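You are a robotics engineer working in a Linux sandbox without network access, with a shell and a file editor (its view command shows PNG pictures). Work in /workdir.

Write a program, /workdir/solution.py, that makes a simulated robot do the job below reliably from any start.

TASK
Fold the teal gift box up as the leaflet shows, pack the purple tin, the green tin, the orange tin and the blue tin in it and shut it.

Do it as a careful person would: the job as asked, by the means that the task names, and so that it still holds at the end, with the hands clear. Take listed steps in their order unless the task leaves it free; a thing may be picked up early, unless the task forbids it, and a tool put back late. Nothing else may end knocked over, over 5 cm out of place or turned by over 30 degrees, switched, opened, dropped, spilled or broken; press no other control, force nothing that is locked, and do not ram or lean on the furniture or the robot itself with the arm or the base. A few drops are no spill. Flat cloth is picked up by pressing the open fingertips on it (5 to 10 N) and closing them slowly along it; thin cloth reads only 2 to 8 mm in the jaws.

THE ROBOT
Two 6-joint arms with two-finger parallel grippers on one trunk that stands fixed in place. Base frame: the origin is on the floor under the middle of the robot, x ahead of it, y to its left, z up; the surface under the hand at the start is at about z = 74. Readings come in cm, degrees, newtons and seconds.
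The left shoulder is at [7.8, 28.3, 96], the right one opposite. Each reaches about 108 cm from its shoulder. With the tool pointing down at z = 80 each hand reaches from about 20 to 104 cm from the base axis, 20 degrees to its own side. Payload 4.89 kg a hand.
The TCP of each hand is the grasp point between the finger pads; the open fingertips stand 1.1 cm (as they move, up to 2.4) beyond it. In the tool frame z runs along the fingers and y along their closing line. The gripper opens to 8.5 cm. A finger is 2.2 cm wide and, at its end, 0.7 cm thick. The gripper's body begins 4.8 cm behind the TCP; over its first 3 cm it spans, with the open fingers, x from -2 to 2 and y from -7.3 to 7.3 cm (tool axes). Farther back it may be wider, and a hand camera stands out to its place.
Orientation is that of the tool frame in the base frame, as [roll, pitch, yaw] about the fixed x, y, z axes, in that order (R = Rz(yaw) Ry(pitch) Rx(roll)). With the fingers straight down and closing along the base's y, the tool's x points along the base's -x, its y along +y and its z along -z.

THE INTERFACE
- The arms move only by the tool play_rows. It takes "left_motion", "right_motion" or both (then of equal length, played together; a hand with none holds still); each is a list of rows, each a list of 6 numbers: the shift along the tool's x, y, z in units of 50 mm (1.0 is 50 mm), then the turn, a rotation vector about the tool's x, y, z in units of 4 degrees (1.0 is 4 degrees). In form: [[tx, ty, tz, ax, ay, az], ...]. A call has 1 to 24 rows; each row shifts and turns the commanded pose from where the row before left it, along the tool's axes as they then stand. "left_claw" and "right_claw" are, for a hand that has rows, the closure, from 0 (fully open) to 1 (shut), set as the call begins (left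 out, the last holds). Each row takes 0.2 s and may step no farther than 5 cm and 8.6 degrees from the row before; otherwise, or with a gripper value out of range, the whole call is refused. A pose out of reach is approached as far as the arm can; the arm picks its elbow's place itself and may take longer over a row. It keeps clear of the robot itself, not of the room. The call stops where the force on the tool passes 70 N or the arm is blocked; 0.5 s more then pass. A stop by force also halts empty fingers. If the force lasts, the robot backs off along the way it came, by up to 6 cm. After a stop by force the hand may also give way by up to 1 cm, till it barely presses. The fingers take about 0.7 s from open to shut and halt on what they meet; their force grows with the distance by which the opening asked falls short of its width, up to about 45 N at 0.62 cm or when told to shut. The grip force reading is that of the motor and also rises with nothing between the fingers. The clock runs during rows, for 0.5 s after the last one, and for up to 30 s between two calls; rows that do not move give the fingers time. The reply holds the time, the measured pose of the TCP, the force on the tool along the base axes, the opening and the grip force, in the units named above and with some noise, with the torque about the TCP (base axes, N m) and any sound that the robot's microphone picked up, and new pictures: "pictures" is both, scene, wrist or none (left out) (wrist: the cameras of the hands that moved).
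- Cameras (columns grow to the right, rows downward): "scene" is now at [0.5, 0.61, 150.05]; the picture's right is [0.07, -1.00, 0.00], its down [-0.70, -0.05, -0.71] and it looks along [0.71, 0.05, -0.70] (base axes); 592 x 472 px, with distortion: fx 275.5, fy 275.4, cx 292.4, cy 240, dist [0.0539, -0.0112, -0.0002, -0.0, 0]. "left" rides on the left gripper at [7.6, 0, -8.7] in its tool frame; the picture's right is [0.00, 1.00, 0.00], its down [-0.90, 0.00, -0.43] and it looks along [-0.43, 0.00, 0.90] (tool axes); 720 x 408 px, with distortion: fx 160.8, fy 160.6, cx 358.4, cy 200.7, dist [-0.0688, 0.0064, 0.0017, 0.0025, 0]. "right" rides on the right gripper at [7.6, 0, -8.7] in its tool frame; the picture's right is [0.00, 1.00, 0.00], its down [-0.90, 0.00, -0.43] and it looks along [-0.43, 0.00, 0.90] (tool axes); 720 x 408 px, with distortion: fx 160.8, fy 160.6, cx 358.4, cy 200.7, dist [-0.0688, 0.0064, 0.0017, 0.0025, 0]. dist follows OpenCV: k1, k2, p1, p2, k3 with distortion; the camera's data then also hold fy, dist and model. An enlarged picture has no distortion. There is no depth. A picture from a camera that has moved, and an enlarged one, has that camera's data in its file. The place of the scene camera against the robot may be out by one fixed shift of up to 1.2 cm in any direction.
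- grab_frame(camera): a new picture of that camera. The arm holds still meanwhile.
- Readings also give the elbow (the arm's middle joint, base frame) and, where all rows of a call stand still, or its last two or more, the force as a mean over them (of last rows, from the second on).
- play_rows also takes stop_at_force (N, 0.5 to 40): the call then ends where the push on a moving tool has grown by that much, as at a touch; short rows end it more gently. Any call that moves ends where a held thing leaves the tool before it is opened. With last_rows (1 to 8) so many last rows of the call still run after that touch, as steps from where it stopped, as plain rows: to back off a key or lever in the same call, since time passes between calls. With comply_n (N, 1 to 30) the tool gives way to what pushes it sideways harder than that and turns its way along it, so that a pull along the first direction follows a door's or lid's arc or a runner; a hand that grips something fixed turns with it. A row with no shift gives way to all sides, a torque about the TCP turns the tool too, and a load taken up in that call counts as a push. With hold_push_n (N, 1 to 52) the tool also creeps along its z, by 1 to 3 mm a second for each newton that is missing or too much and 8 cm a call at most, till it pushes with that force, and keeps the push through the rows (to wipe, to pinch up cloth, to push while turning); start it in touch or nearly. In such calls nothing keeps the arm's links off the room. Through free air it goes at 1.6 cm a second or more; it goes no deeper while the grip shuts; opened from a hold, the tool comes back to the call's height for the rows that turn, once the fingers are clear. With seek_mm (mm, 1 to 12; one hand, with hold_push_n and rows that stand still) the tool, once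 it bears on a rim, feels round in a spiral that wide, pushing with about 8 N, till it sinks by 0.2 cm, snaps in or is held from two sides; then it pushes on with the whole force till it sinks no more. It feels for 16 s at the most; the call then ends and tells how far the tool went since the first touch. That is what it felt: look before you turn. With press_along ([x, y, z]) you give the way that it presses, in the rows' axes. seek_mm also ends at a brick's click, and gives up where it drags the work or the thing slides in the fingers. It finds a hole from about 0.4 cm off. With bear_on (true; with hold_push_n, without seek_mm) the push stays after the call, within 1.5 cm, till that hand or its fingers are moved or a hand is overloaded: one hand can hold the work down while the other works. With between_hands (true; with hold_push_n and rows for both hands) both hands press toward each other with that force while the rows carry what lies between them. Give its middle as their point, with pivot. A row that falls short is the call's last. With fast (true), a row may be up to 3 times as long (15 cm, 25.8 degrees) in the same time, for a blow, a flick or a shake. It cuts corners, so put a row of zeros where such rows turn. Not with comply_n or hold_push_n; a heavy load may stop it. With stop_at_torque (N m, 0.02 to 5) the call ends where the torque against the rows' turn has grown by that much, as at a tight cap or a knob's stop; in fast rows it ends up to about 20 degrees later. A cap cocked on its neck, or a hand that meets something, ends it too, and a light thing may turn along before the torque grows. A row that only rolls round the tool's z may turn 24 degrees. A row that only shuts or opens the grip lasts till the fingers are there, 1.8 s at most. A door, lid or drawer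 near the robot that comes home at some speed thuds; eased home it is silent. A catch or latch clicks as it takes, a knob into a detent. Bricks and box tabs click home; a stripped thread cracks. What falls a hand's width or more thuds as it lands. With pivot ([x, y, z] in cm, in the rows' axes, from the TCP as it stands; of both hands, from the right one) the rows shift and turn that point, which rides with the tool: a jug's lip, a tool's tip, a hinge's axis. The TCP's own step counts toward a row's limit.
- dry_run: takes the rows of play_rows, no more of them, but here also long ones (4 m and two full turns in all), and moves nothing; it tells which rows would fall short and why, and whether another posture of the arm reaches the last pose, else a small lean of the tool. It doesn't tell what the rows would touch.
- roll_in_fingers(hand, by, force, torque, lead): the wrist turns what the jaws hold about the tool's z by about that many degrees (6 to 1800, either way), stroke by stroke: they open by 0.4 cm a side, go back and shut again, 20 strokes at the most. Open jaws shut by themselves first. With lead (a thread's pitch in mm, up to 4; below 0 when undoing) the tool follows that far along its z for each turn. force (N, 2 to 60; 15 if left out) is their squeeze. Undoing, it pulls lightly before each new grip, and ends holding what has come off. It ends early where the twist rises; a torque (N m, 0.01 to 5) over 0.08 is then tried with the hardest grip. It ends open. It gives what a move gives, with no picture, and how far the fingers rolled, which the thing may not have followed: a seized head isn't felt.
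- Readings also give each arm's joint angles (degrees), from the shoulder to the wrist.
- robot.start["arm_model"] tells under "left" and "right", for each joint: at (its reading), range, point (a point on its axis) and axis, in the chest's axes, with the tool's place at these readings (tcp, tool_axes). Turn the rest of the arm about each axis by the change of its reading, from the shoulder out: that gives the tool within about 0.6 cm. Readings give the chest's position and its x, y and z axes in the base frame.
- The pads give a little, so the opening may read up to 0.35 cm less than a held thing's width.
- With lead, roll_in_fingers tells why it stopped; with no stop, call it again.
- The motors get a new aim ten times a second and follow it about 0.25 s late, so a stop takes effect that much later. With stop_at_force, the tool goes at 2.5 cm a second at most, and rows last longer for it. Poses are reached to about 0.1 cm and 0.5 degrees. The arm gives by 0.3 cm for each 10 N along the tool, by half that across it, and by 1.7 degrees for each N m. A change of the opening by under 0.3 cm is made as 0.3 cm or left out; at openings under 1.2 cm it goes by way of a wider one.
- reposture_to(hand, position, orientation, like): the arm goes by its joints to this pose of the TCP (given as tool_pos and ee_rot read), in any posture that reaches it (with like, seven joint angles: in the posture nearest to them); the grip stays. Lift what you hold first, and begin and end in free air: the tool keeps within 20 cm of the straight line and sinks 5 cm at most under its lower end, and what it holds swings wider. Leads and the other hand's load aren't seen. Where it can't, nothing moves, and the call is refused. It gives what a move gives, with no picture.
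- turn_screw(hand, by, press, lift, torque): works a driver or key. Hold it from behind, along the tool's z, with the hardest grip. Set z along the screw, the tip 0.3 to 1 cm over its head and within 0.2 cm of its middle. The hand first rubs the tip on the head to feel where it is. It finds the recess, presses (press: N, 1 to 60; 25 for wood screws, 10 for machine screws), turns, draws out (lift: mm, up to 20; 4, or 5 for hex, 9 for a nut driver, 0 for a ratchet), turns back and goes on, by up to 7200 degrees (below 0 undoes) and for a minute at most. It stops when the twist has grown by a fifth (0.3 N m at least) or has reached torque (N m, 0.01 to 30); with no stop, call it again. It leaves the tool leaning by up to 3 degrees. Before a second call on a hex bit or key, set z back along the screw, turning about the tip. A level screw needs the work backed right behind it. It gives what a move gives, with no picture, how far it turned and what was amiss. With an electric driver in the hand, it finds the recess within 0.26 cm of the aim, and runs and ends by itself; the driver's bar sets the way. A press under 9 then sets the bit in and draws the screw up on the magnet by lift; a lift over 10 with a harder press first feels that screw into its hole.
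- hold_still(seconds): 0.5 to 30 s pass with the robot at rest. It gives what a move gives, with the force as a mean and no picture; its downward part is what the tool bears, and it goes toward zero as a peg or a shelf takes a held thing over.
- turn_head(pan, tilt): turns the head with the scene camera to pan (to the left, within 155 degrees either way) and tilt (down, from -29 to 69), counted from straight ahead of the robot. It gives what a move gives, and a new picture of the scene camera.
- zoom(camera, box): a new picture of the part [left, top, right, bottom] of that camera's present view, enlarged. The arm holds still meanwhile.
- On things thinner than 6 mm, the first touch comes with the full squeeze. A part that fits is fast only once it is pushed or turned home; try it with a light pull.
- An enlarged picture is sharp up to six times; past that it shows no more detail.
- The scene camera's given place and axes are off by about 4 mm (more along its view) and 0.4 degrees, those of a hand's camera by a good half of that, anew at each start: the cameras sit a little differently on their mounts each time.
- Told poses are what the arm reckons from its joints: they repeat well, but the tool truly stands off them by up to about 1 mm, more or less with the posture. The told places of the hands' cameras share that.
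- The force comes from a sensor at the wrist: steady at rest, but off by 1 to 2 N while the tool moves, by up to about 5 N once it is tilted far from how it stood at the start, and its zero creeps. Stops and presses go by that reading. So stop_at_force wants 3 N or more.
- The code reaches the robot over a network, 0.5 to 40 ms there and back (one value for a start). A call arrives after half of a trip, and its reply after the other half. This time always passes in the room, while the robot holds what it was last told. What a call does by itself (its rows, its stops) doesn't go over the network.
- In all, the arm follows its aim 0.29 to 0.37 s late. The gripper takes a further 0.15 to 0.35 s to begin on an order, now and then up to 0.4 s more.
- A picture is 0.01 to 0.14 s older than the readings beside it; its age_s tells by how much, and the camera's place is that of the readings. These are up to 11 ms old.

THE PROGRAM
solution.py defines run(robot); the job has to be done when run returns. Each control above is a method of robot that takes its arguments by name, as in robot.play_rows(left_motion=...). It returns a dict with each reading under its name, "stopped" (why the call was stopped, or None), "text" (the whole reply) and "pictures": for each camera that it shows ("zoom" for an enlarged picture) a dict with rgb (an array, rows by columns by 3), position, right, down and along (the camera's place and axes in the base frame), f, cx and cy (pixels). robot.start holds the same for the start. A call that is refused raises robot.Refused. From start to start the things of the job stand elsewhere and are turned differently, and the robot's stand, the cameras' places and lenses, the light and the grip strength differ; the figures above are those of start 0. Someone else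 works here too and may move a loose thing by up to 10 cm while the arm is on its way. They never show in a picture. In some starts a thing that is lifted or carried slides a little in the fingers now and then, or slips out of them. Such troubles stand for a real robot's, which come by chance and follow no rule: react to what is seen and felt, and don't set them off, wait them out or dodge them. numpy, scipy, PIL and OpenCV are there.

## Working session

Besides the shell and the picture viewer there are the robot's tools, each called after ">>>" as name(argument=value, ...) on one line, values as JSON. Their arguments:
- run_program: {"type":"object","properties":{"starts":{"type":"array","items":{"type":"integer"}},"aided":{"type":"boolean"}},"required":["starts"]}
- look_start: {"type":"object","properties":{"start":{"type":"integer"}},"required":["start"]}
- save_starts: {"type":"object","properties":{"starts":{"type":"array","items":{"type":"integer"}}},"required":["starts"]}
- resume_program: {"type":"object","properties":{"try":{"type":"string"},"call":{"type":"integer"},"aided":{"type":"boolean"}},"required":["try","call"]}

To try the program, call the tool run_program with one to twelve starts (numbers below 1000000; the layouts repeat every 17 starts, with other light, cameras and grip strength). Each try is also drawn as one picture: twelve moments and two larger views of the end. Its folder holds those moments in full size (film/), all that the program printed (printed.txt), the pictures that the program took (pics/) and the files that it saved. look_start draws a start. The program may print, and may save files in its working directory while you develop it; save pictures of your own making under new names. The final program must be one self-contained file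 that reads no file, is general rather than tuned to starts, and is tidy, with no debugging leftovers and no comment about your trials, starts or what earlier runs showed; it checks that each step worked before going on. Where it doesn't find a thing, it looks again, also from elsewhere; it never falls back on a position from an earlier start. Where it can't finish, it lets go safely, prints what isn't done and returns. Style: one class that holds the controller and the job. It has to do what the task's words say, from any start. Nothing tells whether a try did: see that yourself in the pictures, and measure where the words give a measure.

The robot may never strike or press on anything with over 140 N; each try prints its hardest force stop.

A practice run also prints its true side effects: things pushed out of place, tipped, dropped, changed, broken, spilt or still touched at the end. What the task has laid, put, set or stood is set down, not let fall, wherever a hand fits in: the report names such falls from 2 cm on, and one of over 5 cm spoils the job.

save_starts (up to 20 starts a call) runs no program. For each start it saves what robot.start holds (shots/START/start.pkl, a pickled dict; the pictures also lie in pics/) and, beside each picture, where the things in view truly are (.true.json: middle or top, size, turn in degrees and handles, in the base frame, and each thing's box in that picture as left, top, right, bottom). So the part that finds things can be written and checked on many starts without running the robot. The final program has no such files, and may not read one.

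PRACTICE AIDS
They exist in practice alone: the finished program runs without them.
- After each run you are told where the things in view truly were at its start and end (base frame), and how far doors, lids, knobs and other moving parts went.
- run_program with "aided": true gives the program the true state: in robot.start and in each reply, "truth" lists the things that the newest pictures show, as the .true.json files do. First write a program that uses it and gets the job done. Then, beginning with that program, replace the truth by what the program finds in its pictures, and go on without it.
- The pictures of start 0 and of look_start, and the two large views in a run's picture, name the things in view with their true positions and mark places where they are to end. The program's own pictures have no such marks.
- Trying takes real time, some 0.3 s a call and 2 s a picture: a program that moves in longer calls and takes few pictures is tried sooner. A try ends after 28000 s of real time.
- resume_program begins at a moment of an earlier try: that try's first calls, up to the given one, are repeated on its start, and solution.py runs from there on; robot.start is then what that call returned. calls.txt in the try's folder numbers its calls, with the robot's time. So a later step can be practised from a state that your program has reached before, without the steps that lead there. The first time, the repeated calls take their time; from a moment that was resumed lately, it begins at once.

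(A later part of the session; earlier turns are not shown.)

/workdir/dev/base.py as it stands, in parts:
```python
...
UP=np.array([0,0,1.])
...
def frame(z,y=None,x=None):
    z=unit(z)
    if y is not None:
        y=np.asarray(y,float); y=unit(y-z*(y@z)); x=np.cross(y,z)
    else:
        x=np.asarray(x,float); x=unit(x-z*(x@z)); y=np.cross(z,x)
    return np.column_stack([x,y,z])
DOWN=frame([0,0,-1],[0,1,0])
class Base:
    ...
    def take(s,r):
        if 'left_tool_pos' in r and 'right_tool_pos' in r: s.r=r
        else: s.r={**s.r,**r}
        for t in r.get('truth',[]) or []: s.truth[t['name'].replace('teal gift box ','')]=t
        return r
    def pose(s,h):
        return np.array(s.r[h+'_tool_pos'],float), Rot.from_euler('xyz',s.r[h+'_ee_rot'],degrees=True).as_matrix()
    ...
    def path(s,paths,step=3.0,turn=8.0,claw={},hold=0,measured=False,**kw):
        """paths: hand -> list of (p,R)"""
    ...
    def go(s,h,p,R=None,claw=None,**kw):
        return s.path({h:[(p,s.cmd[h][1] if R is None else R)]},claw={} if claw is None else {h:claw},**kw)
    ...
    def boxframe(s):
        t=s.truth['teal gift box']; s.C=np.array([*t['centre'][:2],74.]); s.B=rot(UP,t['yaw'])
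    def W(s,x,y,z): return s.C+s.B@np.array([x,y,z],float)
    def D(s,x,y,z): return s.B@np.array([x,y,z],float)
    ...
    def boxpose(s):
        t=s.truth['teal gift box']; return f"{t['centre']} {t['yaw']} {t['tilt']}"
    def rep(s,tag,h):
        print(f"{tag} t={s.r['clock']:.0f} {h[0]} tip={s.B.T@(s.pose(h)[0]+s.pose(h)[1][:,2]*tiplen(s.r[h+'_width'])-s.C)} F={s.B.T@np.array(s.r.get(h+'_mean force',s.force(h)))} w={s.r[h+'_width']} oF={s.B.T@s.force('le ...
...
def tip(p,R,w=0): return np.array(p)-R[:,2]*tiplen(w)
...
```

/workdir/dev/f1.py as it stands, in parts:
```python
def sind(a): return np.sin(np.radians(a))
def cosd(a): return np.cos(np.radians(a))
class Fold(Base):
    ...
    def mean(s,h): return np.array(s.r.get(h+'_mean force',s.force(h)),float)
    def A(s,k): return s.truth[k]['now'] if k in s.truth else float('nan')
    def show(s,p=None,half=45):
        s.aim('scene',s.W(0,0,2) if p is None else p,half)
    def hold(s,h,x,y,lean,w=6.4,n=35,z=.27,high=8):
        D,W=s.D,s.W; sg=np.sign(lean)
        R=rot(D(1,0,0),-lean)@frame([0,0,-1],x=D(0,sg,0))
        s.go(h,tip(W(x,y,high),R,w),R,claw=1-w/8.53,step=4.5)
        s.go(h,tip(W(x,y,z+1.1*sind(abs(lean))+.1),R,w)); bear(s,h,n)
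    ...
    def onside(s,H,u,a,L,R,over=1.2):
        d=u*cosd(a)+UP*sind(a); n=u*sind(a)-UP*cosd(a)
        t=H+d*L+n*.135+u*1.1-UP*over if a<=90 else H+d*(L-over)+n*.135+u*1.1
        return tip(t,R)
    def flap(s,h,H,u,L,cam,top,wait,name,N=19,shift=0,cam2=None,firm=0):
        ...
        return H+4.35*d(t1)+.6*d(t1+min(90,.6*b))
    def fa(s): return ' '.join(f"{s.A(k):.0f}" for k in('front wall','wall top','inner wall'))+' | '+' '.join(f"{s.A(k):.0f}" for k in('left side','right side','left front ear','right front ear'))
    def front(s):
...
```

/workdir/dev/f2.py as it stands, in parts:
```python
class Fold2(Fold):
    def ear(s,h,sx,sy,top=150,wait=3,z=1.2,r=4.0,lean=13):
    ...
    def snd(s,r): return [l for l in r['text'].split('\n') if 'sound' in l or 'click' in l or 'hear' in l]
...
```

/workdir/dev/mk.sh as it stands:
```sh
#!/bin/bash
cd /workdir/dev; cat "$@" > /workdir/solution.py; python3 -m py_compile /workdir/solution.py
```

>>> resume_program(try="036_start3", call=103, aided=true)

```text
start 3: the program ran to its end; ended at 188 s after 12 calls; force stops 0; side effects: wj box is still touched; picture: runs/037_start3/film.png
truly, at the start (base frame, cm): teal gift box middle [71.8, -8.5, 74.1], turned -13.0 degrees; purple tin middle [61.8, -35.0, 75.1], turned 94.0 degrees; teal gift box inside top [71.8, -8.3, 74.3], turned -13.0 degrees; green tin middle [78.5, 32.1, 75.1], turned -63.0 degrees; orange tin middle [86.6, -34.6, 75.1], turned -85.0 degrees; blue tin middle [89.0, 24.0, 75.1], turned -32.0 degrees; teal gift box left lid wing middle [67.7, 14.5, 74.1], turned to 0.0 degrees (shut 90.0, open 0.0); teal gift box lid flap middle [79.0, 21.6, 74.1], turned to 0.0 degrees (shut 90.0, open 0.0); teal gift box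 lid middle [76.7, 12.1, 74.1], turned to 0.0 degrees (shut 90.0, open 0.0); teal gift box left front ear middle [59.2, -16.8, 74.1], turned to -0.0 degrees (shut 90.0, open 0.0); teal gift box inner wall middle [68.1, -23.8, 74.1], turned to 0.0 degrees (shut 90.0, open 0.0); teal gift box wall top middle [68.7, -21.4, 74.1], turned to -0.0 degrees (shut 90.0, open 0.0); teal gift box front wall middle [69.3, -19.0, 74.1], turned to -0.0 degrees (shut 90.0, open 0.0); teal gift box left back ear middle [64.3, 4.4, 74.1], turned to 0.0 degrees (shut 90.0, open 0.0); teal gift box right lid wing middle [85.9, 10.2, 74.1], turned to 0.0 degrees (shut 90.0, open 0.0); teal gift box back wall middle [74.3, 2.0, 74.1], turned to -0.0 degrees (shut 90.0, open 0.0)
truly, at the end (base frame, cm): teal gift box middle [72.3, -8.5, 74.1], turned -13.0 degrees; purple tin middle [61.8, -35.0, 75.1], turned 94.0 degrees; teal gift box inside top [72.4, -8.3, 74.3], turned -13.0 degrees; green tin middle [78.5, 32.1, 75.1], turned -63.0 degrees; orange tin middle [86.6, -34.6, 75.1], turned -85.0 degrees; teal gift box back wall middle [74.8, 2.1, 74.2], turned to 0.7 degrees (shut 90.0, open 0.0); teal gift box left back ear middle [66.8, 3.9, 76.3], turned to -0.5 degrees (shut 90.0, open 0.0); teal gift box left side middle [64.4, -6.6, 76.3], turned to 89.5 degrees (shut 90.0, open 0.0); teal gift box right side middle [80.3, -10.3, 76.3], turned to 89.5 degrees (shut 90.0, open 0.0); teal gift box right back ear middle [83.1, 0.0, 76.3], turned to -7.9 degrees (shut 90.0, open 0.0); teal gift box inner wall middle [70.5, -16.2, 76.3], turned to 86.7 degrees (shut 90.0, open 0.0); teal gift box wall top middle [70.4, -16.6, 78.4], turned to 92.3 degrees (shut 90.0, open 0.0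); teal gift box front wall middle [70.3, -16.9, 76.3], turned to 89.3 degrees (shut 90.0, open 0.0); teal gift box left front ear middle [65.1, -15.3, 76.3], turned to 89.5 degrees (shut 90.0, open 0.0); teal gift box lid middle [77.2, 12.1, 74.2], turned to -0.8 degrees (shut 90.0, open 0.0); teal gift box left lid wing middle [68.1, 14.5, 74.2], turned to -0.0 degrees (shut 90.0, open 0.0)
truly, parts that move: teal gift box left lid wing turns from 90 (shut) to 0 (open) degrees: 0 at the start, 0 to 0 on the way, -0 at the end; teal gift box lid flap turns from 90 (shut) to 0 (open) degrees: 0 at the start, 0 to 0 on the way, 0 at the end; teal gift box lid turns from 90 (shut) to 0 (open) degrees: 0 at the start, -0.8 to 0 on the way, -0.8 at the end; teal gift box left front ear turns from 90 (shut) to 0 (open) degrees: -0 at the start, -0 to 90.8 on the way, 89.5 at the end; teal gift box inner wall turns from 90 (shut) to 0 (open) degrees: 0 at the start, 0 to 108.6 on the way, 86.7 at the end; teal gift box wall top turns from 90 (shut) to 0 (open) degrees: -0 at the start, -0 to 92.3 on the way, 92.3 at the end; teal gift box front wall turns from 90 (shut) to 0 (open) degrees: -0 at the start, -0 to 90.7 on the way, 89.3 at the end; teal gift box left back ear turns from 90 (shut) to 0 (open) degrees: 0 at the start, -0.5 to 0 on the way, -0.5 at the end
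4.2 [-2.47 -1.13 10.61] 90 81 98 | 89 89 90 nan ', tilt: [-1.4, 47.4]\nheard: click, click' clock: 180.0
3.6 [-5.34 -0.56 22.41] 91 85 94 | 89 89 91 nan ', tilt: [-1.4, 47.4]' clock: 181.4
3.0 [-8.01 -2.26 33.13] 91 90 90 | 89 89 91 nan ', tilt: [-1.4, 47.4]' clock: 182.9
2.5 [-10.60  -3.93  43.98] 91 92 87 | 89 89 91 nan ', tilt: [-1.4, 47.4]' clock: 184.2
5.5 [ 0.45 -0.30 -0.05] 89 92 87 | 90 90 90 nan ', tilt: [-1.4, 47.4]' clock: 186.4
```

```bash
cd /workdir/dev
cat >> f2.py <<'EOF'
    def unhold(s,h):
        p,R=s.pose(h); s.cmd[h]=(p,R)
        for i in range(3):
            r=s.go(h,p+UP*8)
            if not r['stopped']: break
    def wing(s,sx,top=170,wait=8):
        s.boxframe()
        s.flap(s.K,s.W(sx*7.75,23,.135),s.D(sx,0,0),3.5,s.D(0,1,0),top,wait,('left' if sx<0 else 'right')+' lid wing',N=21,cam2=s.D(-1,0,0),firm=9)
    def lidflap(s,top=170,wait=8):
        s.boxframe()
        s.flap(s.K,s.W(0,29.25,.135),s.D(0,1,0),3.35,s.D(-1,0,0),top,wait,'lid flap',N=21,cam2=s.D(0,1,0),firm=9)
EOF
cat > r.py <<'EOF'
def run(robot):
    b=Fold2(robot); b.boxframe()
    b.unhold('left'); b.go('left',b.W(0,20,20),DOWN)
    b.hold('right',0,-1,-35,w=4.5,n=25,high=10)
    b.ear('left',-1,1,top=150); b.ear('left',1,1,top=150)
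    b.go('left',b.W(10,30,15),DOWN)
    b.unhold('right'); b.hold('right',0,17.5,-30,w=4.5,n=40)
    b.wing(1); b.wing(-1); b.lidflap(); b.show(b.W(0,15,2),55)
EOF
./mk.sh base.py f1.py f2.py r.py; tail -2 ../runs/037_start3/calls.txt
```

```text
114 188.1 s play_rows
115 188.1 s zoom
```

>>> resume_program(try="037_start3", call=114, aided=true)

```text
start 3: the program ran to its end; ended at 335 s after 67 calls; force stops 0; side effects: wj box lid is still touched; picture: runs/038_start3/film.png
truly, at the start (base frame, cm): teal gift box middle [71.8, -8.5, 74.1], turned -13.0 degrees; purple tin middle [61.8, -35.0, 75.1], turned 94.0 degrees; teal gift box inside top [71.8, -8.3, 74.3], turned -13.0 degrees; green tin middle [78.5, 32.1, 75.1], turned -63.0 degrees; orange tin middle [86.6, -34.6, 75.1], turned -85.0 degrees; blue tin middle [89.0, 24.0, 75.1], turned -32.0 degrees; teal gift box left lid wing middle [67.7, 14.5, 74.1], turned to 0.0 degrees (shut 90.0, open 0.0); teal gift box lid flap middle [79.0, 21.6, 74.1], turned to 0.0 degrees (shut 90.0, open 0.0); teal gift box lid middle [76.7, 12.1, 74.1], turned to 0.0 degrees (shut 90.0, open 0.0); teal gift box left front ear middle [59.2, -16.8, 74.1], turned to -0.0 degrees (shut 90.0, open 0.0); teal gift box inner wall middle [68.1, -23.8, 74.1], turned to 0.0 degrees (shut 90.0, open 0.0); teal gift box wall top middle [68.7, -21.4, 74.1], turned to -0.0 degrees (shut 90.0, open 0.0); teal gift box front wall middle [69.3, -19.0, 74.1], turned to -0.0 degrees (shut 90.0, open 0.0); teal gift box left back ear middle [64.3, 4.4, 74.1], turned to 0.0 degrees (shut 90.0, open 0.0); teal gift box right lid wing middle [85.9, 10.2, 74.1], turned to 0.0 degrees (shut 90.0, open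 0.0); teal gift box back wall middle [74.3, 2.0, 74.1], turned to -0.0 degrees (shut 90.0, open 0.0)
truly, at the end (base frame, cm): teal gift box middle [72.8, -8.7, 74.2], turned -14.0 degrees; teal gift box inside top [72.8, -8.5, 74.3], turned -14.0 degrees; green tin middle [75.8, 41.3, 75.1], turned -65.0 degrees; blue tin middle [89.0, 24.0, 75.1], turned -32.0 degrees; teal gift box lid middle [77.8, 11.8, 74.1], turned to 0.2 degrees (shut 90.0, open 0.0); teal gift box back wall middle [75.4, 1.9, 74.1], turned to -0.2 degrees (shut 90.0, open 0.0); teal gift box lid flap middle [79.7, 19.4, 75.8], turned to 102.3 degrees (shut 90.0, open 0.0); teal gift box left lid wing middle [70.7, 13.9, 75.8], turned to 100.0 degrees (shut 90.0, open 0.0); teal gift box right lid wing middle [85.1, 10.4, 75.8], turned to 101.7 degrees (shut 90.0, open 0.0); teal gift box left back ear middle [69.2, 1.1, 76.3], turned to 83.0 degrees (shut 90.0, open 0.0); teal gift box right back ear middle [80.4, -1.6, 76.2], turned to 81.2 degrees (shut 90.0, open 0.0); teal gift box left side middle [64.8, -6.7, 76.3], turned to 89.4 degrees (shut 90.0, open 0.0); teal gift box right side middle [80.6, -10.6, 76.3], turned to 91.6 degrees (shut 90.0, open 0.0); teal gift box inner wall middle [70.8, -16.4, 76.3], turned to 86.9 degrees (shut 90.0, open 0.0); teal gift box wall top middle [70.7, -16.8, 78.4], turned to 92.2 degrees (shut 90.0, open 0.0); teal gift box front wall middle [70.7, -17.1, 76.3], turned to 89.3 degrees (shut 90.0, open 0.0)
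truly, parts that move: teal gift box left lid wing turns from 90 (shut) to 0 (open) degrees: 0 at the start, 0 to 167.3 on the way, 100 at the end; teal gift box lid flap turns from 90 (shut) to 0 (open) degrees: 0 at the start, 0 to 170.8 on the way, 102.3 at the end; teal gift box lid turns from 90 (shut) to 0 (open) degrees: 0 at the start, -0.8 to 0.3 on the way, 0.2 at the end; teal gift box left front ear turns from 90 (shut) to 0 (open) degrees: -0 at the start, -0 to 90.8 on the way, 89.5 at the end; teal gift box inner wall turns from 90 (shut) to 0 (open) degrees: 0 at the start, 0 to 103.9 on the way, 86.9 at the end; teal gift box wall top turns from 90 (shut) to 0 (open) degrees: -0 at the start, -0 to 92.3 on the way, 92.2 at the end; teal gift box front wall turns from 90 (shut) to 0 (open) degrees: -0 at the start, -0 to 90.7 on the way, 89.3 at the end; teal gift box left back ear turns from 90 (shut) to 0 (open) degrees: 0 at the start, -0.5 to 145.2 on the way, 83 at the end
row 1 (row 1: joint 3 at its end (1 is at the shoulder); short by 1.6 cm and 1.0 degrees)']
  short: ['left hand out of reach, approached as far as the arm can: row 1 (row 1: joint 3 at its end (1 is at the shoulder); short by 1.8 cm and 1.0 degrees)']
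  ear 30 -7.9 [-0.24  0.15 -0.50] 89.5
  ear 70 35.9 [-7.76 16.30 41.16] 91.9
  ear 150 142.1 [-0.16 -0.30 -2.02] 91.8
  rest: left back ear=83 left side=90 right side=92 right back ear=81 inner wall=87 wall top=92 front wall=89 left front ear=90 [72.4, -8.6, 74.1] -14.0 0 231.6
  stopped: stopped in row 3 (right hand): the held thing left the tool; the commanded pose is now the measured one
  crack (N3 Z4 u-0.29 z0.02) (N17 Z3 u-0.53 z0.01) (N21 Z5 u-0.65 z0.01) -> N10.8 Z3.1 left back ear=83 left side=89 right side=92 right back ear=81 inner wall=87 wall top=92 front wall=89 left front ear=90 right lid wing=50
  cracked 21.3
  top: 162.0 [ 2.99 -1.25  3.85]
  firm 174 165.8 [ 2.80 -0.95  3.70] 165.8
  firm 178 169.2 [ 0.37 -1.52  4.37] 169.2
  held 170.0 [ 0.36 -1.48  4.01]
  rest: 101.8 left back ear=83 left side=89 right side=92 right back ear=81 inner wall=87 wall top=92 front wall=89 left front ear=90 right lid wing=102 [72.5, -8.5, 74.2] -13.0 0 271.8
  crack (N3 Z4 u-0.11 z0.00) (N16 Z11 u-0.39 z0.01) (N17 Z8 u-0.57 z0.00) (N18 Z6 u-0.77 z0.01) (N20 Z8 u-0.83 z0.00) -> N14.2 Z3.7 left back ear=83 left side=89 right side=92 right back ear=81 inner wall=87 wall top=92 front wall=89 left front ear=90 left lid wing=43 right lid wing=102
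  cracked 17.5
  top: 157.6 [-0.37 -1.28  5.89]
  firm 174 162.9 [-0.00 -1.32  5.47] 162.9
  firm 178 166.6 [-0.04 -1.47  5.43] 166.6
  held 167.3 [ 0.17 -1.39  5.03]
  rest: 100.1 left back ear=83 left side=89 right side=92 right back ear=81 inner wall=87 wall top=92 front wall=89 left front ear=90 left lid wing=100 right lid wing=102 [72.7, -8.6, 74.2] -14.0 0 305.9
  crack (N10 Z2 u0.00 z0.03) (N21 Z6 u-0.15 z0.02) -> N12.0 Z6.9 left back ear=83 left side=89 right side=92 right back ear=81 inner wall=87 wall top=92 front wall=89 left front ear=90 left lid wing=100 right lid wing=102 lid flap=50
  cracked 21.4
  top: 161.8 [0.23 0.88 3.69]
  firm 174 166.2 [ 0.49 -0.51  3.95] 166.2
  firm 178 170.2 [-0.34 -0.81  3.63] 170.2
  held 170.8 [-0.17 -0.78  3.29]
  rest: 102.3 left back ear=83 left side=89 right side=92 right back ear=81 inner wall=87 wall top=92 front wall=89 left front ear=90 left lid wing=100 right lid wing=102 lid flap=102 [72.8, -8.7, 74.2] -14.0 0 334.6
```

```bash
cd /workdir/dev
cat >> f2.py <<'EOF'
    def la(s): return ' '.join(f"{s.A(k):.0f}" for k in('back wall','lid','lid flap','left lid wing','right lid wing','left back ear','right back ear'))+' '+s.boxpose()
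    def holdfront(s,n=20,lam=35):
        s.boxframe(); D,W=s.D,s.W; h=s.F
        R=frame(D(0,sind(lam),-cosd(lam)),x=D(0,-1,0))
        at=lambda z:tip(W(0,-8.785,z)+R[:,0]*.55,R)
        s.go(h,at(12),R,claw=1); s.go(h,at(4.9))
        r=s.take(s.robot.play_rows(**{h+'_motion':[[0]*6]*6},hold_push_n=n,bear_on=True,press_along=list(map(float,R.T@D(0,sind(15),-cosd(15))))))
        s.rep('front',h)
    def raiselid(s):
        s.boxframe(); D,W=s.D,s.W; h=s.K; u=D(0,1,0)
        R=frame([0,0,-1],x=u); H=W(0,8.65,.135); L=20.6+.135
        at=lambda a,pre,over:tip(H+u*(L*cosd(a)+1.1-pre)+UP*(L*sind(a)-over),R)
        s.go(h,at(0,-1.5,-6),R,claw=1); s.go(h,at(0,-1.5,0),hold=2); F0=s.mean(h)
        s.go(h,at(0,.4,0),hold=2); print(s.B.T@(s.mean(h)-F0),s.la())
        s.path({h:[(at(a,.4,o),R) for a,o in((3,.1),(6,.3),(10,.6),(15,1.2))]},hold=2); print(s.B.T@(s.mean(h)-F0),s.la())
        for seg in((20,30,40),(50,60,70),(80,90,95)):
            s.path({h:[(at(a,0,2),R) for a in seg]},hold=2); print(s.B.T@(s.mean(h)-F0),s.la())
        s.show(W(0,5,8),60)
        H=W(0,8.65,4.485)
        for seg in((100,110,120),(130,140,150),(160,),(165,),(170,),(175,),(178,),(180,),(182,)):
            r=s.path({h:[(s.onside(H,u,a,16.25,R,3),R) for a in seg]},hold=2); print(seg,s.B.T@(s.mean(h)-F0),s.la(),s.snd(r))
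            if seg[-1] in(150,170,182): s.show(W(0,0,4),40)
EOF
cat > r.py <<'EOF'
def run(robot):
    b=Fold2(robot); b.boxframe()
    b.unhold('right'); b.holdfront(); b.raiselid()
EOF
./mk.sh base.py f1.py f2.py r.py; tail -2 ../runs/038_start3/calls.txt
```

```text
180 334.6 s play_rows
181 334.6 s zoom
```

>>> resume_program(try="038_start3", call=180, aided=true)

```text
start 3: the program ran to its end; ended at 367 s after 28 calls; force stops 0; side effects: wj box front is still touched; wj box roll is still touched; picture: runs/039_start3/film.png
truly, at the start (base frame, cm): teal gift box middle [71.8, -8.5, 74.1], turned -13.0 degrees; purple tin middle [61.8, -35.0, 75.1], turned 94.0 degrees; teal gift box inside top [71.8, -8.3, 74.3], turned -13.0 degrees; green tin middle [78.5, 32.1, 75.1], turned -63.0 degrees; orange tin middle [86.6, -34.6, 75.1], turned -85.0 degrees; blue tin middle [89.0, 24.0, 75.1], turned -32.0 degrees; teal gift box left lid wing middle [67.7, 14.5, 74.1], turned to 0.0 degrees (shut 90.0, open 0.0); teal gift box lid flap middle [79.0, 21.6, 74.1], turned to 0.0 degrees (shut 90.0, open 0.0); teal gift box lid middle [76.7, 12.1, 74.1], turned to 0.0 degrees (shut 90.0, open 0.0); teal gift box left front ear middle [59.2, -16.8, 74.1], turned to -0.0 degrees (shut 90.0, open 0.0); teal gift box inner wall middle [68.1, -23.8, 74.1], turned to 0.0 degrees (shut 90.0, open 0.0); teal gift box wall top middle [68.7, -21.4, 74.1], turned to -0.0 degrees (shut 90.0, open 0.0); teal gift box front wall middle [69.3, -19.0, 74.1], turned to -0.0 degrees (shut 90.0, open 0.0); teal gift box left back ear middle [64.3, 4.4, 74.1], turned to 0.0 degrees (shut 90.0, open 0.0); teal gift box right lid wing middle [85.9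, 10.2, 74.1], turned to 0.0 degrees (shut 90.0, open 0.0); teal gift box back wall middle [74.3, 2.0, 74.1], turned to -0.0 degrees (shut 90.0, open 0.0)
truly, at the end (base frame, cm): teal gift box middle [72.8, -8.6, 74.1], turned -14.0 degrees; purple tin middle [61.8, -35.0, 75.1], turned 94.0 degrees; teal gift box inside top [72.9, -8.4, 74.3], turned -14.0 degrees; green tin middle [75.8, 41.3, 75.1], turned -65.0 degrees; blue tin middle [89.0, 24.0, 75.1], turned -32.0 degrees; teal gift box wall top middle [70.9, -16.6, 78.4], turned to 91.9 degrees (shut 90.0, open 0.0); teal gift box front wall middle [70.8, -17.0, 76.3], turned to 90.6 degrees (shut 90.0, open 0.0); teal gift box inner wall middle [70.9, -16.3, 76.3], turned to 87.1 degrees (shut 90.0, open 0.0); teal gift box left front ear middle [65.5, -15.4, 76.3], turned to 90.0 degrees (shut 90.0, open 0.0); teal gift box left side middle [64.9, -6.6, 76.3], turned to 89.5 degrees (shut 90.0, open 0.0); teal gift box right side middle [80.7, -10.5, 76.3], turned to 91.2 degrees (shut 90.0, open 0.0); teal gift box left back ear middle [69.3, 1.2, 76.3], turned to 82.9 degrees (shut 90.0, open 0.0); teal gift box right back ear middle [80.4, -1.5, 76.2], turned to 81.3 degrees (shut 90.0, open 0.0); teal gift box back wall middle [75.4, 1.9, 74.1], turned to -0.0 degrees (shut 90.0, open 0.0); teal gift box lid middle [77.8, 11.7, 76.1], turned to 14.0 degrees (shut 90.0, open 0.0); teal gift box left lid wing middle [70.5, 13.4, 77.8], turned to 100.0 degrees (shut 90.0, open 0.0)
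truly, parts that move: teal gift box left lid wing turns from 90 (shut) to 0 (open) degrees: 0 at the start, 0 to 167.3 on the way, 100 at the end; teal gift box lid flap turns from 90 (shut) to 0 (open) degrees: 0 at the start, 0 to 170.8 on the way, 102.3 at the end; teal gift box lid turns from 90 (shut) to 0 (open) degrees: 0 at the start, -0.8 to 42.4 on the way, 14 at the end; teal gift box left front ear turns from 90 (shut) to 0 (open) degrees: -0 at the start, -0 to 90 on the way, 90 at the end; teal gift box inner wall turns from 90 (shut) to 0 (open) degrees: 0 at the start, 0 to 87.1 on the way, 87.1 at the end; teal gift box wall top turns from 90 (shut) to 0 (open) degrees: -0 at the start, -0 to 92.3 on the way, 91.9 at the end; teal gift box front wall turns from 90 (shut) to 0 (open) degrees: -0 at the start, -0 to 90.6 on the way, 90.6 at the end; teal gift box left back ear turns from 90 (shut) to 0 (open) degrees: 0 at the start, -0.5 to 145.2 on the way, 82.9 at the end
  stopped: stopped in row 3 (right hand): the held thing left the tool; the commanded pose is now the measured one
front t=342 r tip=[ 0.01 -9.01  4.23] F=[-3.18 -2.09 16.16] w=0.0 oF=[ 0.56 -0.17  0.50] | lid flap=102 left lid wing=100 right lid wing=102 left back ear=83 right back ear=81 left side=90 right side=92 inner wall=87 wall top=92 front wall=91 [72.7, -8.6, 74.1] -14.0 0
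[-0.33  8.40 -0.21] -0 0 107 100 102 83 81 [72.8, -8.6, 74.1] -14.0 0
[-0.55 12.50  1.88] 2 12 107 100 102 83 81 [72.8, -8.7, 74.1] -14.0 0
[0.09 4.17 2.87] 2 42 106 100 102 83 81 [72.8, -8.7, 74.1] -14.0 0
[ 0.22  0.18 -0.36] -0 14 102 100 102 83 81 [72.8, -8.6, 74.1] -14.0 0
[0.26 0.32 0.00] -0 14 102 100 102 83 81 [72.8, -8.6, 74.1] -14.0 0
(100, 110, 120) [ 0.20 -0.14  0.06] -0 14 102 100 102 83 81 [72.8, -8.6, 74.1] -14.0 0 []
(130, 140, 150) [ 0.10 -0.03 -0.39] -0 14 102 100 102 83 81 [72.8, -8.6, 74.1] -14.0 0 []
(160,) [ 0.55 -0.14 -0.07] -0 14 102 100 102 83 81 [72.8, -8.6, 74.1] -14.0 0 []
(165,) [ 0.14 -0.12 -0.22] -0 14 102 100 102 83 81 [72.8, -8.6, 74.1] -14.0 0 []
(170,) [ 0.16 -0.10 -0.30] -0 14 102 100 102 83 81 [72.8, -8.6, 74.1] -14.0 0 []
(175,) [ 0.02  0.14 -0.18] -0 14 102 100 102 83 81 [72.8, -8.6, 74.1] -14.0 0 []
(178,) [ 0.12 -0.07 -0.33] -0 14 102 100 102 83 81 [72.8, -8.6, 74.1] -14.0 0 []
(180,) [-0.28 -0.32 -0.06] -0 14 102 100 102 83 81 [72.8, -8.6, 74.1] -14.0 0 []
(182,) [-0.08 -0.11  0.45] -0 14 102 100 102 83 81 [72.8, -8.6, 74.1] -14.0 0 []
```

```bash
cd /workdir/dev; cat >> f2.py <<'EOF'
    def raiselid(s):
        s.boxframe(); D,W=s.D,s.W; h=s.K; u=D(0,1,0)
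        H=W(0,8.65,.135); L=20.6+.135
        def at(a,lam,over,pre,up=0):
            R=frame(-UP*cosd(lam)-u*sind(lam),x=u)
            C=H+(u*cosd(a)+UP*sind(a))*(L-pre)+UP*up
            return tip(C+R[:,2]*over+R[:,0]*1.1,R),R
        def on(H,a,r,lam):
            R=frame(-UP*cosd(lam)-u*sind(lam),x=u)
            return tip(H+(u*cosd(a)+UP*sind(a))*r+(u*sind(a)-UP*cosd(a))*.135+R[:,0]*1.1,R),R
        s.path({h:[at(0,0,0,-1.5,6)]},claw={h:1}); s.path({h:[at(0,0,0,-1.5)]},hold=2); F0=s.mean(h)
        s.path({h:[at(0,0,0,.35)]},hold=2); print(s.B.T@(s.mean(h)-F0),s.la())
        for seg in([(3,10,.1,.35),(6,25,.3,.3)],[(9,40,1.2,.1),(12,45,2.5,0)],[(20,45,3.3,0),(30,45,3.5,.1),(40,45,3.5,.1)]):
            s.path({h:[at(*v) for v in seg]},hold=2); print(s.B.T@(s.mean(h)-F0),s.la())
        for seg in([(50,17,45),(60,16.5,45),(70,16,35)],[(80,16,25),(90,16,15),(100,16,10)],[(110,16,0)]):
            s.path({h:[on(H,*v) for v in seg]},hold=2); print(s.B.T@(s.mean(h)-F0),s.la())
        s.show(W(0,5,8),60)
        H=W(0,8.65,4.485)
        for seg in((120,),(130,140,150),(160,),(165,),(170,),(175,),(178,),(180,),(182,)):
            r=s.path({h:[on(H,a,13,0) for a in seg]},hold=2); print(seg,s.B.T@(s.mean(h)-F0),s.la(),s.snd(r))
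            if seg[-1] in(150,170,182): s.show(W(0,0,4),40)
EOF
cat > r.py <<'EOF'
def run(robot):
    b=Fold2(robot); b.boxframe()
    b.raiselid()
EOF
./mk.sh base.py f1.py f2.py r.py; head -9 ../runs/039_start3/calls.txt
```

```text
1 3.5 s play_rows
2 4.7 s play_rows
3 7.2 s play_rows
4 10.8 s play_rows
5 12.5 s play_rows
6 14.5 s play_rows
7 15.8 s play_rows
8 17.0 s play_rows
9 19.1 s play_rows
```

```bash
cd /workdir; sed -n 180,190p runs/039_start3/calls.txt
```

```text
180 334.6 s play_rows
181 334.6 s grab_frame
182 334.7 s grab_frame
183 334.7 s grab_frame
184 335.8 s play_rows
185 336.6 s play_rows
186 339.4 s play_rows
187 340.7 s play_rows
188 342.5 s play_rows
189 343.4 s play_rows
190 344.9 s play_rows
```

>>> resume_program(try="039_start3", call=185, aided=true)

```text
start 3: the program ran to its end; ended at 359 s after 25 calls; force stops 0; side effects: none; picture: runs/040_start3/film.png
truly, at the start (base frame, cm): teal gift box middle [71.8, -8.5, 74.1], turned -13.0 degrees; purple tin middle [61.8, -35.0, 75.1], turned 94.0 degrees; teal gift box inside top [71.8, -8.3, 74.3], turned -13.0 degrees; green tin middle [78.5, 32.1, 75.1], turned -63.0 degrees; orange tin middle [86.6, -34.6, 75.1], turned -85.0 degrees; blue tin middle [89.0, 24.0, 75.1], turned -32.0 degrees; teal gift box left lid wing middle [67.7, 14.5, 74.1], turned to 0.0 degrees (shut 90.0, open 0.0); teal gift box lid flap middle [79.0, 21.6, 74.1], turned to 0.0 degrees (shut 90.0, open 0.0); teal gift box lid middle [76.7, 12.1, 74.1], turned to 0.0 degrees (shut 90.0, open 0.0); teal gift box left front ear middle [59.2, -16.8, 74.1], turned to -0.0 degrees (shut 90.0, open 0.0); teal gift box inner wall middle [68.1, -23.8, 74.1], turned to 0.0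 degrees (shut 90.0, open 0.0); teal gift box wall top middle [68.7, -21.4, 74.1], turned to -0.0 degrees (shut 90.0, open 0.0); teal gift box front wall middle [69.3, -19.0, 74.1], turned to -0.0 degrees (shut 90.0, open 0.0); teal gift box left back ear middle [64.3, 4.4, 74.1], turned to 0.0 degrees (shut 90.0, open 0.0); teal gift box right lid wing middle [85.9, 10.2, 74.1], turned to 0.0 degrees (shut 90.0, open 0.0); teal gift box back wall middle [74.3, 2.0, 74.1], turned to -0.0 degrees (shut 90.0, open 0.0)
truly, at the end (base frame, cm): teal gift box middle [72.2, -10.7, 74.1], turned -14.0 degrees; purple tin middle [61.8, -35.0, 75.1], turned 94.0 degrees; teal gift box inside top [72.2, -10.5, 74.3], turned -14.0 degrees; green tin middle [75.8, 41.3, 75.1], turned -65.0 degrees; blue tin middle [89.0, 24.0, 75.1], turned -32.0 degrees; teal gift box lid middle [77.3, 9.8, 74.2], turned to -0.0 degrees (shut 90.0, open 0.0); teal gift box back wall middle [74.8, -0.2, 74.2], turned to 0.0 degrees (shut 90.0, open 0.0); teal gift box right lid wing middle [84.5, 8.3, 75.8], turned to 101.7 degrees (shut 90.0, open 0.0); teal gift box left lid wing middle [70.2, 11.9, 75.8], turned to 100.0 degrees (shut 90.0, open 0.0); teal gift box right back ear middle [79.8, -3.6, 76.2], turned to 81.1 degrees (shut 90.0, open 0.0); teal gift box left back ear middle [68.7, -0.9, 76.3], turned to 82.9 degrees (shut 90.0, open 0.0); teal gift box lid flap middle [79.2, 17.4, 75.8], turned to 102.3 degrees (shut 90.0, open 0.0); teal gift box right side middle [80.0, -12.6, 76.3], turned to 91.6 degrees (shut 90.0, open 0.0); teal gift box left side middle [64.3, -8.7, 76.3], turned to 89.3 degrees (shut 90.0, open 0.0); teal gift box wall top middle [70.2, -18.8, 78.4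], turned to 92.1 degrees (shut 90.0, open 0.0); teal gift box inner wall middle [70.3, -18.4, 76.3], turned to 86.9 degrees (shut 90.0, open 0.0)
truly, parts that move: teal gift box left lid wing turns from 90 (shut) to 0 (open) degrees: 0 at the start, 0 to 100 on the way, 100 at the end; teal gift box lid flap turns from 90 (shut) to 0 (open) degrees: 0 at the start, 0 to 102.4 on the way, 102.3 at the end; teal gift box lid turns from 90 (shut) to 0 (open) degrees: 0 at the start, 0 to 0.2 on the way, -0 at the end; teal gift box left front ear turns from 90 (shut) to 0 (open) degrees: -0 at the start, -0 to -0 on the way, -0 at the end; teal gift box inner wall turns from 90 (shut) to 0 (open) degrees: 0 at the start, 0 to 86.9 on the way, 86.9 at the end; teal gift box wall top turns from 90 (shut) to 0 (open) degrees: -0 at the start, -0 to 92.2 on the way, 92.1 at the end; teal gift box front wall turns from 90 (shut) to 0 (open) degrees: -0 at the start, -0 to 89.3 on the way, 89.3 at the end; teal gift box left back ear turns from 90 (shut) to 0 (open) degrees: 0 at the start, 0 to 83 on the way, 82.9 at the end
e arm would meet the other arm; short by 1.6 cm and 5.0 degrees)']
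[  7.14  59.99 -12.35] 0 -0 102 100 102 83 81 [72.2, -10.7, 74.1] -14.0 0
  short: ['left hand out of reach, approached as far as the arm can: row 1 (row 1: the arm would meet the other arm; short by 2.6 cm and 5.0 degrees)']
[  5.81  59.97 -12.55] 0 -0 102 100 102 83 81 [72.2, -10.7, 74.1] -14.0 0
  short: ['left hand out of reach, approached as far as the arm can: row 1 (row 1: the arm would meet the other arm; short by 2.8 cm and 5.0 degrees)']
(120,) [  5.98  59.70 -12.65] 0 -0 102 100 102 83 81 [72.2, -10.7, 74.1] -14.0 0 []
  short: ['left hand out of reach, approached as far as the arm can: row 1 (row 1: the arm would meet the other arm; short by 2.6 cm and 4.0 degrees)']
(130, 140, 150) [  6.22  59.97 -12.55] 0 -0 102 100 102 83 81 [72.2, -10.7, 74.1] -14.0 0 []
  short: ['left hand out of reach, approached as far as the arm can: row 1 (row 1: the arm would meet the other arm; short by 2.6 cm and 3.0 degrees)']
(160,) [  6.00  60.01 -12.55] 0 -0 102 100 102 83 81 [72.2, -10.7, 74.1] -14.0 0 []
  short: ['left hand out of reach, approached as far as the arm can: row 1 (row 1: the arm would meet the other arm; short by 2.7 cm and 3.0 degrees)']
(165,) [  5.90  59.99 -12.65] 0 -0 102 100 102 83 81 [72.2, -10.7, 74.1] -14.0 0 []
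  short: ['left hand out of reach, approached as far as the arm can: row 1 (row 1: the arm would meet the other arm; short by 2.8 cm and 3.0 degrees)']
(170,) [  6.02  59.92 -12.55] 0 -0 102 100 102 83 81 [72.2, -10.7, 74.1] -14.0 0 []
  short: ['left hand out of reach, approached as far as the arm can: row 1 (row 1: the arm would meet the other arm; short by 2.9 cm and 3.0 degrees)']
(175,) [  6.12  59.94 -12.55] 0 -0 102 100 102 83 81 [72.2, -10.7, 74.1] -14.0 0 []
  short: ['left hand out of reach, approached as far as the arm can: row 1 (row 1: the arm would meet the other arm; short by 2.9 cm and 3.0 degrees)']
(178,) [  6.22  59.97 -12.65] 0 -0 102 100 102 83 81 [72.2, -10.7, 74.1] -14.0 0 []
  short: ['left hand out of reach, approached as far as the arm can: row 1 (row 1: the arm would meet the other arm; short by 3.0 cm and 3.0 degrees)']
(180,) [  6.17  59.75 -12.65] 0 -0 102 100 102 83 81 [72.2, -10.7, 74.1] -14.0 0 []
  short: ['left hand out of reach, approached as far as the arm can: row 1 (row 1: the arm would meet the other arm; short by 3.0 cm and 3.0 degrees)']
(182,) [  6.00  60.01 -12.45] 0 -0 102 100 102 83 81 [72.2, -10.7, 74.1] -14.0 0 []
```

>>> resume_program(try="039_start3", call=188, aided=true)

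```text
start 3: the program ran to its end; ended at 370 s after 25 calls; force stops 1, the hardest at 70 N; side effects: wj box front is still touched; wj box roll is still touched; picture: runs/041_start3/film.png
truly, at the start (base frame, cm): teal gift box middle [71.8, -8.5, 74.1], turned -13.0 degrees; purple tin middle [61.8, -35.0, 75.1], turned 94.0 degrees; teal gift box inside top [71.8, -8.3, 74.3], turned -13.0 degrees; green tin middle [78.5, 32.1, 75.1], turned -63.0 degrees; orange tin middle [86.6, -34.6, 75.1], turned -85.0 degrees; blue tin middle [89.0, 24.0, 75.1], turned -32.0 degrees; teal gift box left lid wing middle [67.7, 14.5, 74.1], turned to 0.0 degrees (shut 90.0, open 0.0); teal gift box lid flap middle [79.0, 21.6, 74.1], turned to 0.0 degrees (shut 90.0, open 0.0); teal gift box lid middle [76.7, 12.1, 74.1], turned to 0.0 degrees (shut 90.0, open 0.0); teal gift box left front ear middle [59.2, -16.8, 74.1], turned to -0.0 degrees (shut 90.0, open 0.0); teal gift box inner wall middle [68.1, -23.8, 74.1], turned to 0.0 degrees (shut 90.0, open 0.0); teal gift box wall top middle [68.7, -21.4, 74.1], turned to -0.0 degrees (shut 90.0, open 0.0); teal gift box front wall middle [69.3, -19.0, 74.1], turned to -0.0 degrees (shut 90.0, open 0.0); teal gift box left back ear middle [64.3, 4.4, 74.1], turned to 0.0 degrees (shut 90.0, open 0.0); teal gift box right lid wing middle [85.9, 10.2, 74.1], turned to 0.0 degrees (shut 90.0, open 0.0); teal gift box back wall middle [74.3, 2.0, 74.1], turned to -0.0 degrees (shut 90.0, open 0.0)
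truly, at the end (base frame, cm): teal gift box middle [72.8, -9.6, 74.1], turned -13.0 degrees; purple tin middle [61.8, -35.0, 75.1], turned 94.0 degrees; teal gift box inside top [72.8, -9.4, 74.3], turned -13.0 degrees; green tin middle [75.8, 41.3, 75.1], turned -65.0 degrees; blue tin middle [89.0, 24.0, 75.1], turned -32.0 degrees; teal gift box wall top middle [70.8, -17.7, 78.4], turned to 91.1 degrees (shut 90.0, open 0.0); teal gift box front wall middle [70.8, -18.0, 76.3], turned to 89.9 degrees (shut 90.0, open 0.0); teal gift box inner wall middle [70.9, -17.3, 76.3], turned to 87.9 degrees (shut 90.0, open 0.0); teal gift box left front ear middle [65.5, -16.4, 76.3], turned to 89.6 degrees (shut 90.0, open 0.0); teal gift box left side middle [64.8, -7.7, 76.3], turned to 89.5 degrees (shut 90.0, open 0.0); teal gift box right side middle [80.6, -11.5, 76.3], turned to 91.5 degrees (shut 90.0, open 0.0); teal gift box left back ear middle [69.2, 0.1, 76.3], turned to 82.9 degrees (shut 90.0, open 0.0); teal gift box right back ear middle [80.3, -2.5, 76.2], turned to 81.1 degrees (shut 90.0, open 0.0); teal gift box back wall middle [75.3, 0.9, 74.1], turned to -0.0 degrees (shut 90.0, open 0.0); teal gift box lid middle [77.6, 11.0, 74.1], turned to -0.0 degrees (shut 90.0, open 0.0); teal gift box left lid wing middle [70.5, 13.0, 75.8], turned to 100.0 degrees (shut 90.0, open 0.0)
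truly, parts that move: teal gift box left lid wing turns from 90 (shut) to 0 (open) degrees: 0 at the start, 0 to 100 on the way, 100 at the end; teal gift box lid flap turns from 90 (shut) to 0 (open) degrees: 0 at the start, 0 to 107.7 on the way, 102.3 at the end; teal gift box lid turns from 90 (shut) to 0 (open) degrees: 0 at the start, 0 to 4.6 on the way, -0 at the end; teal gift box left front ear turns from 90 (shut) to 0 (open) degrees: -0 at the start, -0 to 89.6 on the way, 89.6 at the end; teal gift box inner wall turns from 90 (shut) to 0 (open) degrees: 0 at the start, 0 to 87.9 on the way, 87.9 at the end; teal gift box wall top turns from 90 (shut) to 0 (open) degrees: -0 at the start, -0 to 92.2 on the way, 91.1 at the end; teal gift box front wall turns from 90 (shut) to 0 (open) degrees: -0 at the start, -0 to 90.6 on the way, 89.9 at the end; teal gift box left back ear turns from 90 (shut) to 0 (open) degrees: 0 at the start, 0 to 83 on the way, 82.9 at the end
[-0.69  8.63  0.19] -0 -0 107 100 102 83 81 [72.8, -8.6, 74.1] -14.0 0
[-0.28  8.85  0.09] 2 5 108 100 102 83 81 [72.8, -8.7, 74.1] -14.0 0
  stopped: stopped in row 5 (right hand): the force on the tool passed its limit at 70 N (the readings are from after the stop); the commanded pose is now the measured one
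[ 0.26 23.72  3.82] -0 0 102 100 102 83 81 [72.7, -9.6, 74.2] -13.0 0
[ 0.83  0.83 -0.46] -0 0 102 100 102 83 81 [72.7, -9.6, 74.1] -13.0 0
[ 0.97  1.29 -0.64] -0 0 102 100 102 83 81 [72.7, -9.6, 74.1] -13.0 0
[ 0.32  0.47 -0.24] -0 0 102 100 102 83 81 [72.7, -9.6, 74.1] -13.0 0
[ 0.07  0.30 -0.09] -0 -0 102 100 102 83 81 [72.7, -9.6, 74.1] -13.0 0
(120,) [-0.19 -0.07 -0.18] -0 -0 102 100 102 83 81 [72.7, -9.6, 74.1] -13.0 0 []
(130, 140, 150) [ 0.07 -0.24 -0.32] -0 -0 102 100 102 83 81 [72.7, -9.6, 74.1] -13.0 0 []
(160,) [-0.07  0.10 -0.34] -0 -0 102 100 102 83 81 [72.7, -9.6, 74.1] -13.0 0 []
(165,) [-0.04 -0.05 -0.27] -0 -0 102 100 102 83 81 [72.7, -9.6, 74.1] -13.0 0 []
(170,) [ 0.05 -0.09  0.22] -0 -0 102 100 102 83 81 [72.8, -9.6, 74.1] -13.0 0 []
(175,) [ 0.02 -0.01 -0.04] -0 -0 102 100 102 83 81 [72.8, -9.6, 74.1] -13.0 0 []
(178,) [-0.25 -0.16  0.16] -0 -0 102 100 102 83 81 [72.8, -9.6, 74.1] -13.0 0 []
(180,) [-0.53  0.04  0.03] -0 -0 102 100 102 83 81 [72.8, -9.6, 74.1] -13.0 0 []
(182,) [-0.38 -0.03  0.52] -0 -0 102 100 102 83 81 [72.8, -9.6, 74.1] -13.0 0 []
```

```bash
cd /workdir/dev; cat >> f2.py <<'EOF'
    def must(s,paths,**k):
        for i in range(4):
            r=s.path(paths,**k)
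            if 'out of reach' in r['text']: raise RuntimeError('reach')
            if not r['stopped']: return r
            if 'left the tool' not in r['stopped']: raise RuntimeError(r['stopped'])
            paths={h:v[-1:] for h,v in paths.items()}
        return r
    def raiselid(s):
        s.boxframe(); D,W=s.D,s.W; h=s.K; u=D(0,1,0)
        H=W(0,8.65,.135); L=20.6
        def at(a,lam,pull=0,up=0):
            R=frame(-UP*cosd(lam)+u*sind(lam),x=D(-1,0,0))
            C=H+(u*cosd(a)+UP*sind(a))*(L+pull)+UP*up
            return tip(C-R[:,2]*.8,R),R
        def on(H,a,r,lam):
            R=frame(-UP*cosd(lam)-u*sind(lam),x=u)
            return tip(H+(u*cosd(a)+UP*sind(a))*r+(u*sind(a)-UP*cosd(a))*.135+R[:,0]*1.1,R),R
        s.must({h:[at(0,8,0,5)]},claw={h:.55}); s.must({h:[at(0,8)]},hold=2); F0=s.mean(h)
        s.must({h:[at(0,8)]},claw={h:1},hold=4); print(s.r[h+'_width'],s.B.T@(s.mean(h)-F0),s.la())
        for seg in((5,10,15),(25,35),(45,55)):
            s.must({h:[at(a,8+a*.8,.15) for a in seg]},hold=2); print(s.r[h+'_width'],s.B.T@(s.mean(h)-F0),s.la())
        s.must({h:[at(a,8+a*.8) for a in(45,35,25)]}); s.must({h:[at(25,28)]},claw={h:.55},hold=3); s.must({h:[at(25,28,0,6)]}); print(s.la())
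        s.must({h:[on(H,25,27,50)]},claw={h:1}); s.must({h:[on(H,10,22,50),on(H,13,17,50)]},hold=2); F0=s.mean(h)
        for seg in([(25,17,50),(40,17,48)],[(50,17,45),(60,16.5,45),(70,16,35)],[(80,16,25),(90,16,15),(100,16,10)],[(110,16,0)]):
            s.must({h:[on(H,*v) for v in seg]},hold=2); print(s.B.T@(s.mean(h)-F0),s.la())
        s.show(W(0,5,8),60)
        H=W(0,8.65,4.485)
        for seg in((120,),(130,140,150),(160,),(165,),(170,),(175,),(178,),(180,),(182,)):
            r=s.must({h:[on(H,a,13,0) for a in seg]},hold=2); print(seg,s.B.T@(s.mean(h)-F0),s.la(),s.snd(r))
            if seg[-1] in(150,170,182): s.show(W(0,0,4),40)
EOF
./mk.sh base.py f1.py f2.py r.py
```

```text
(no output)
```

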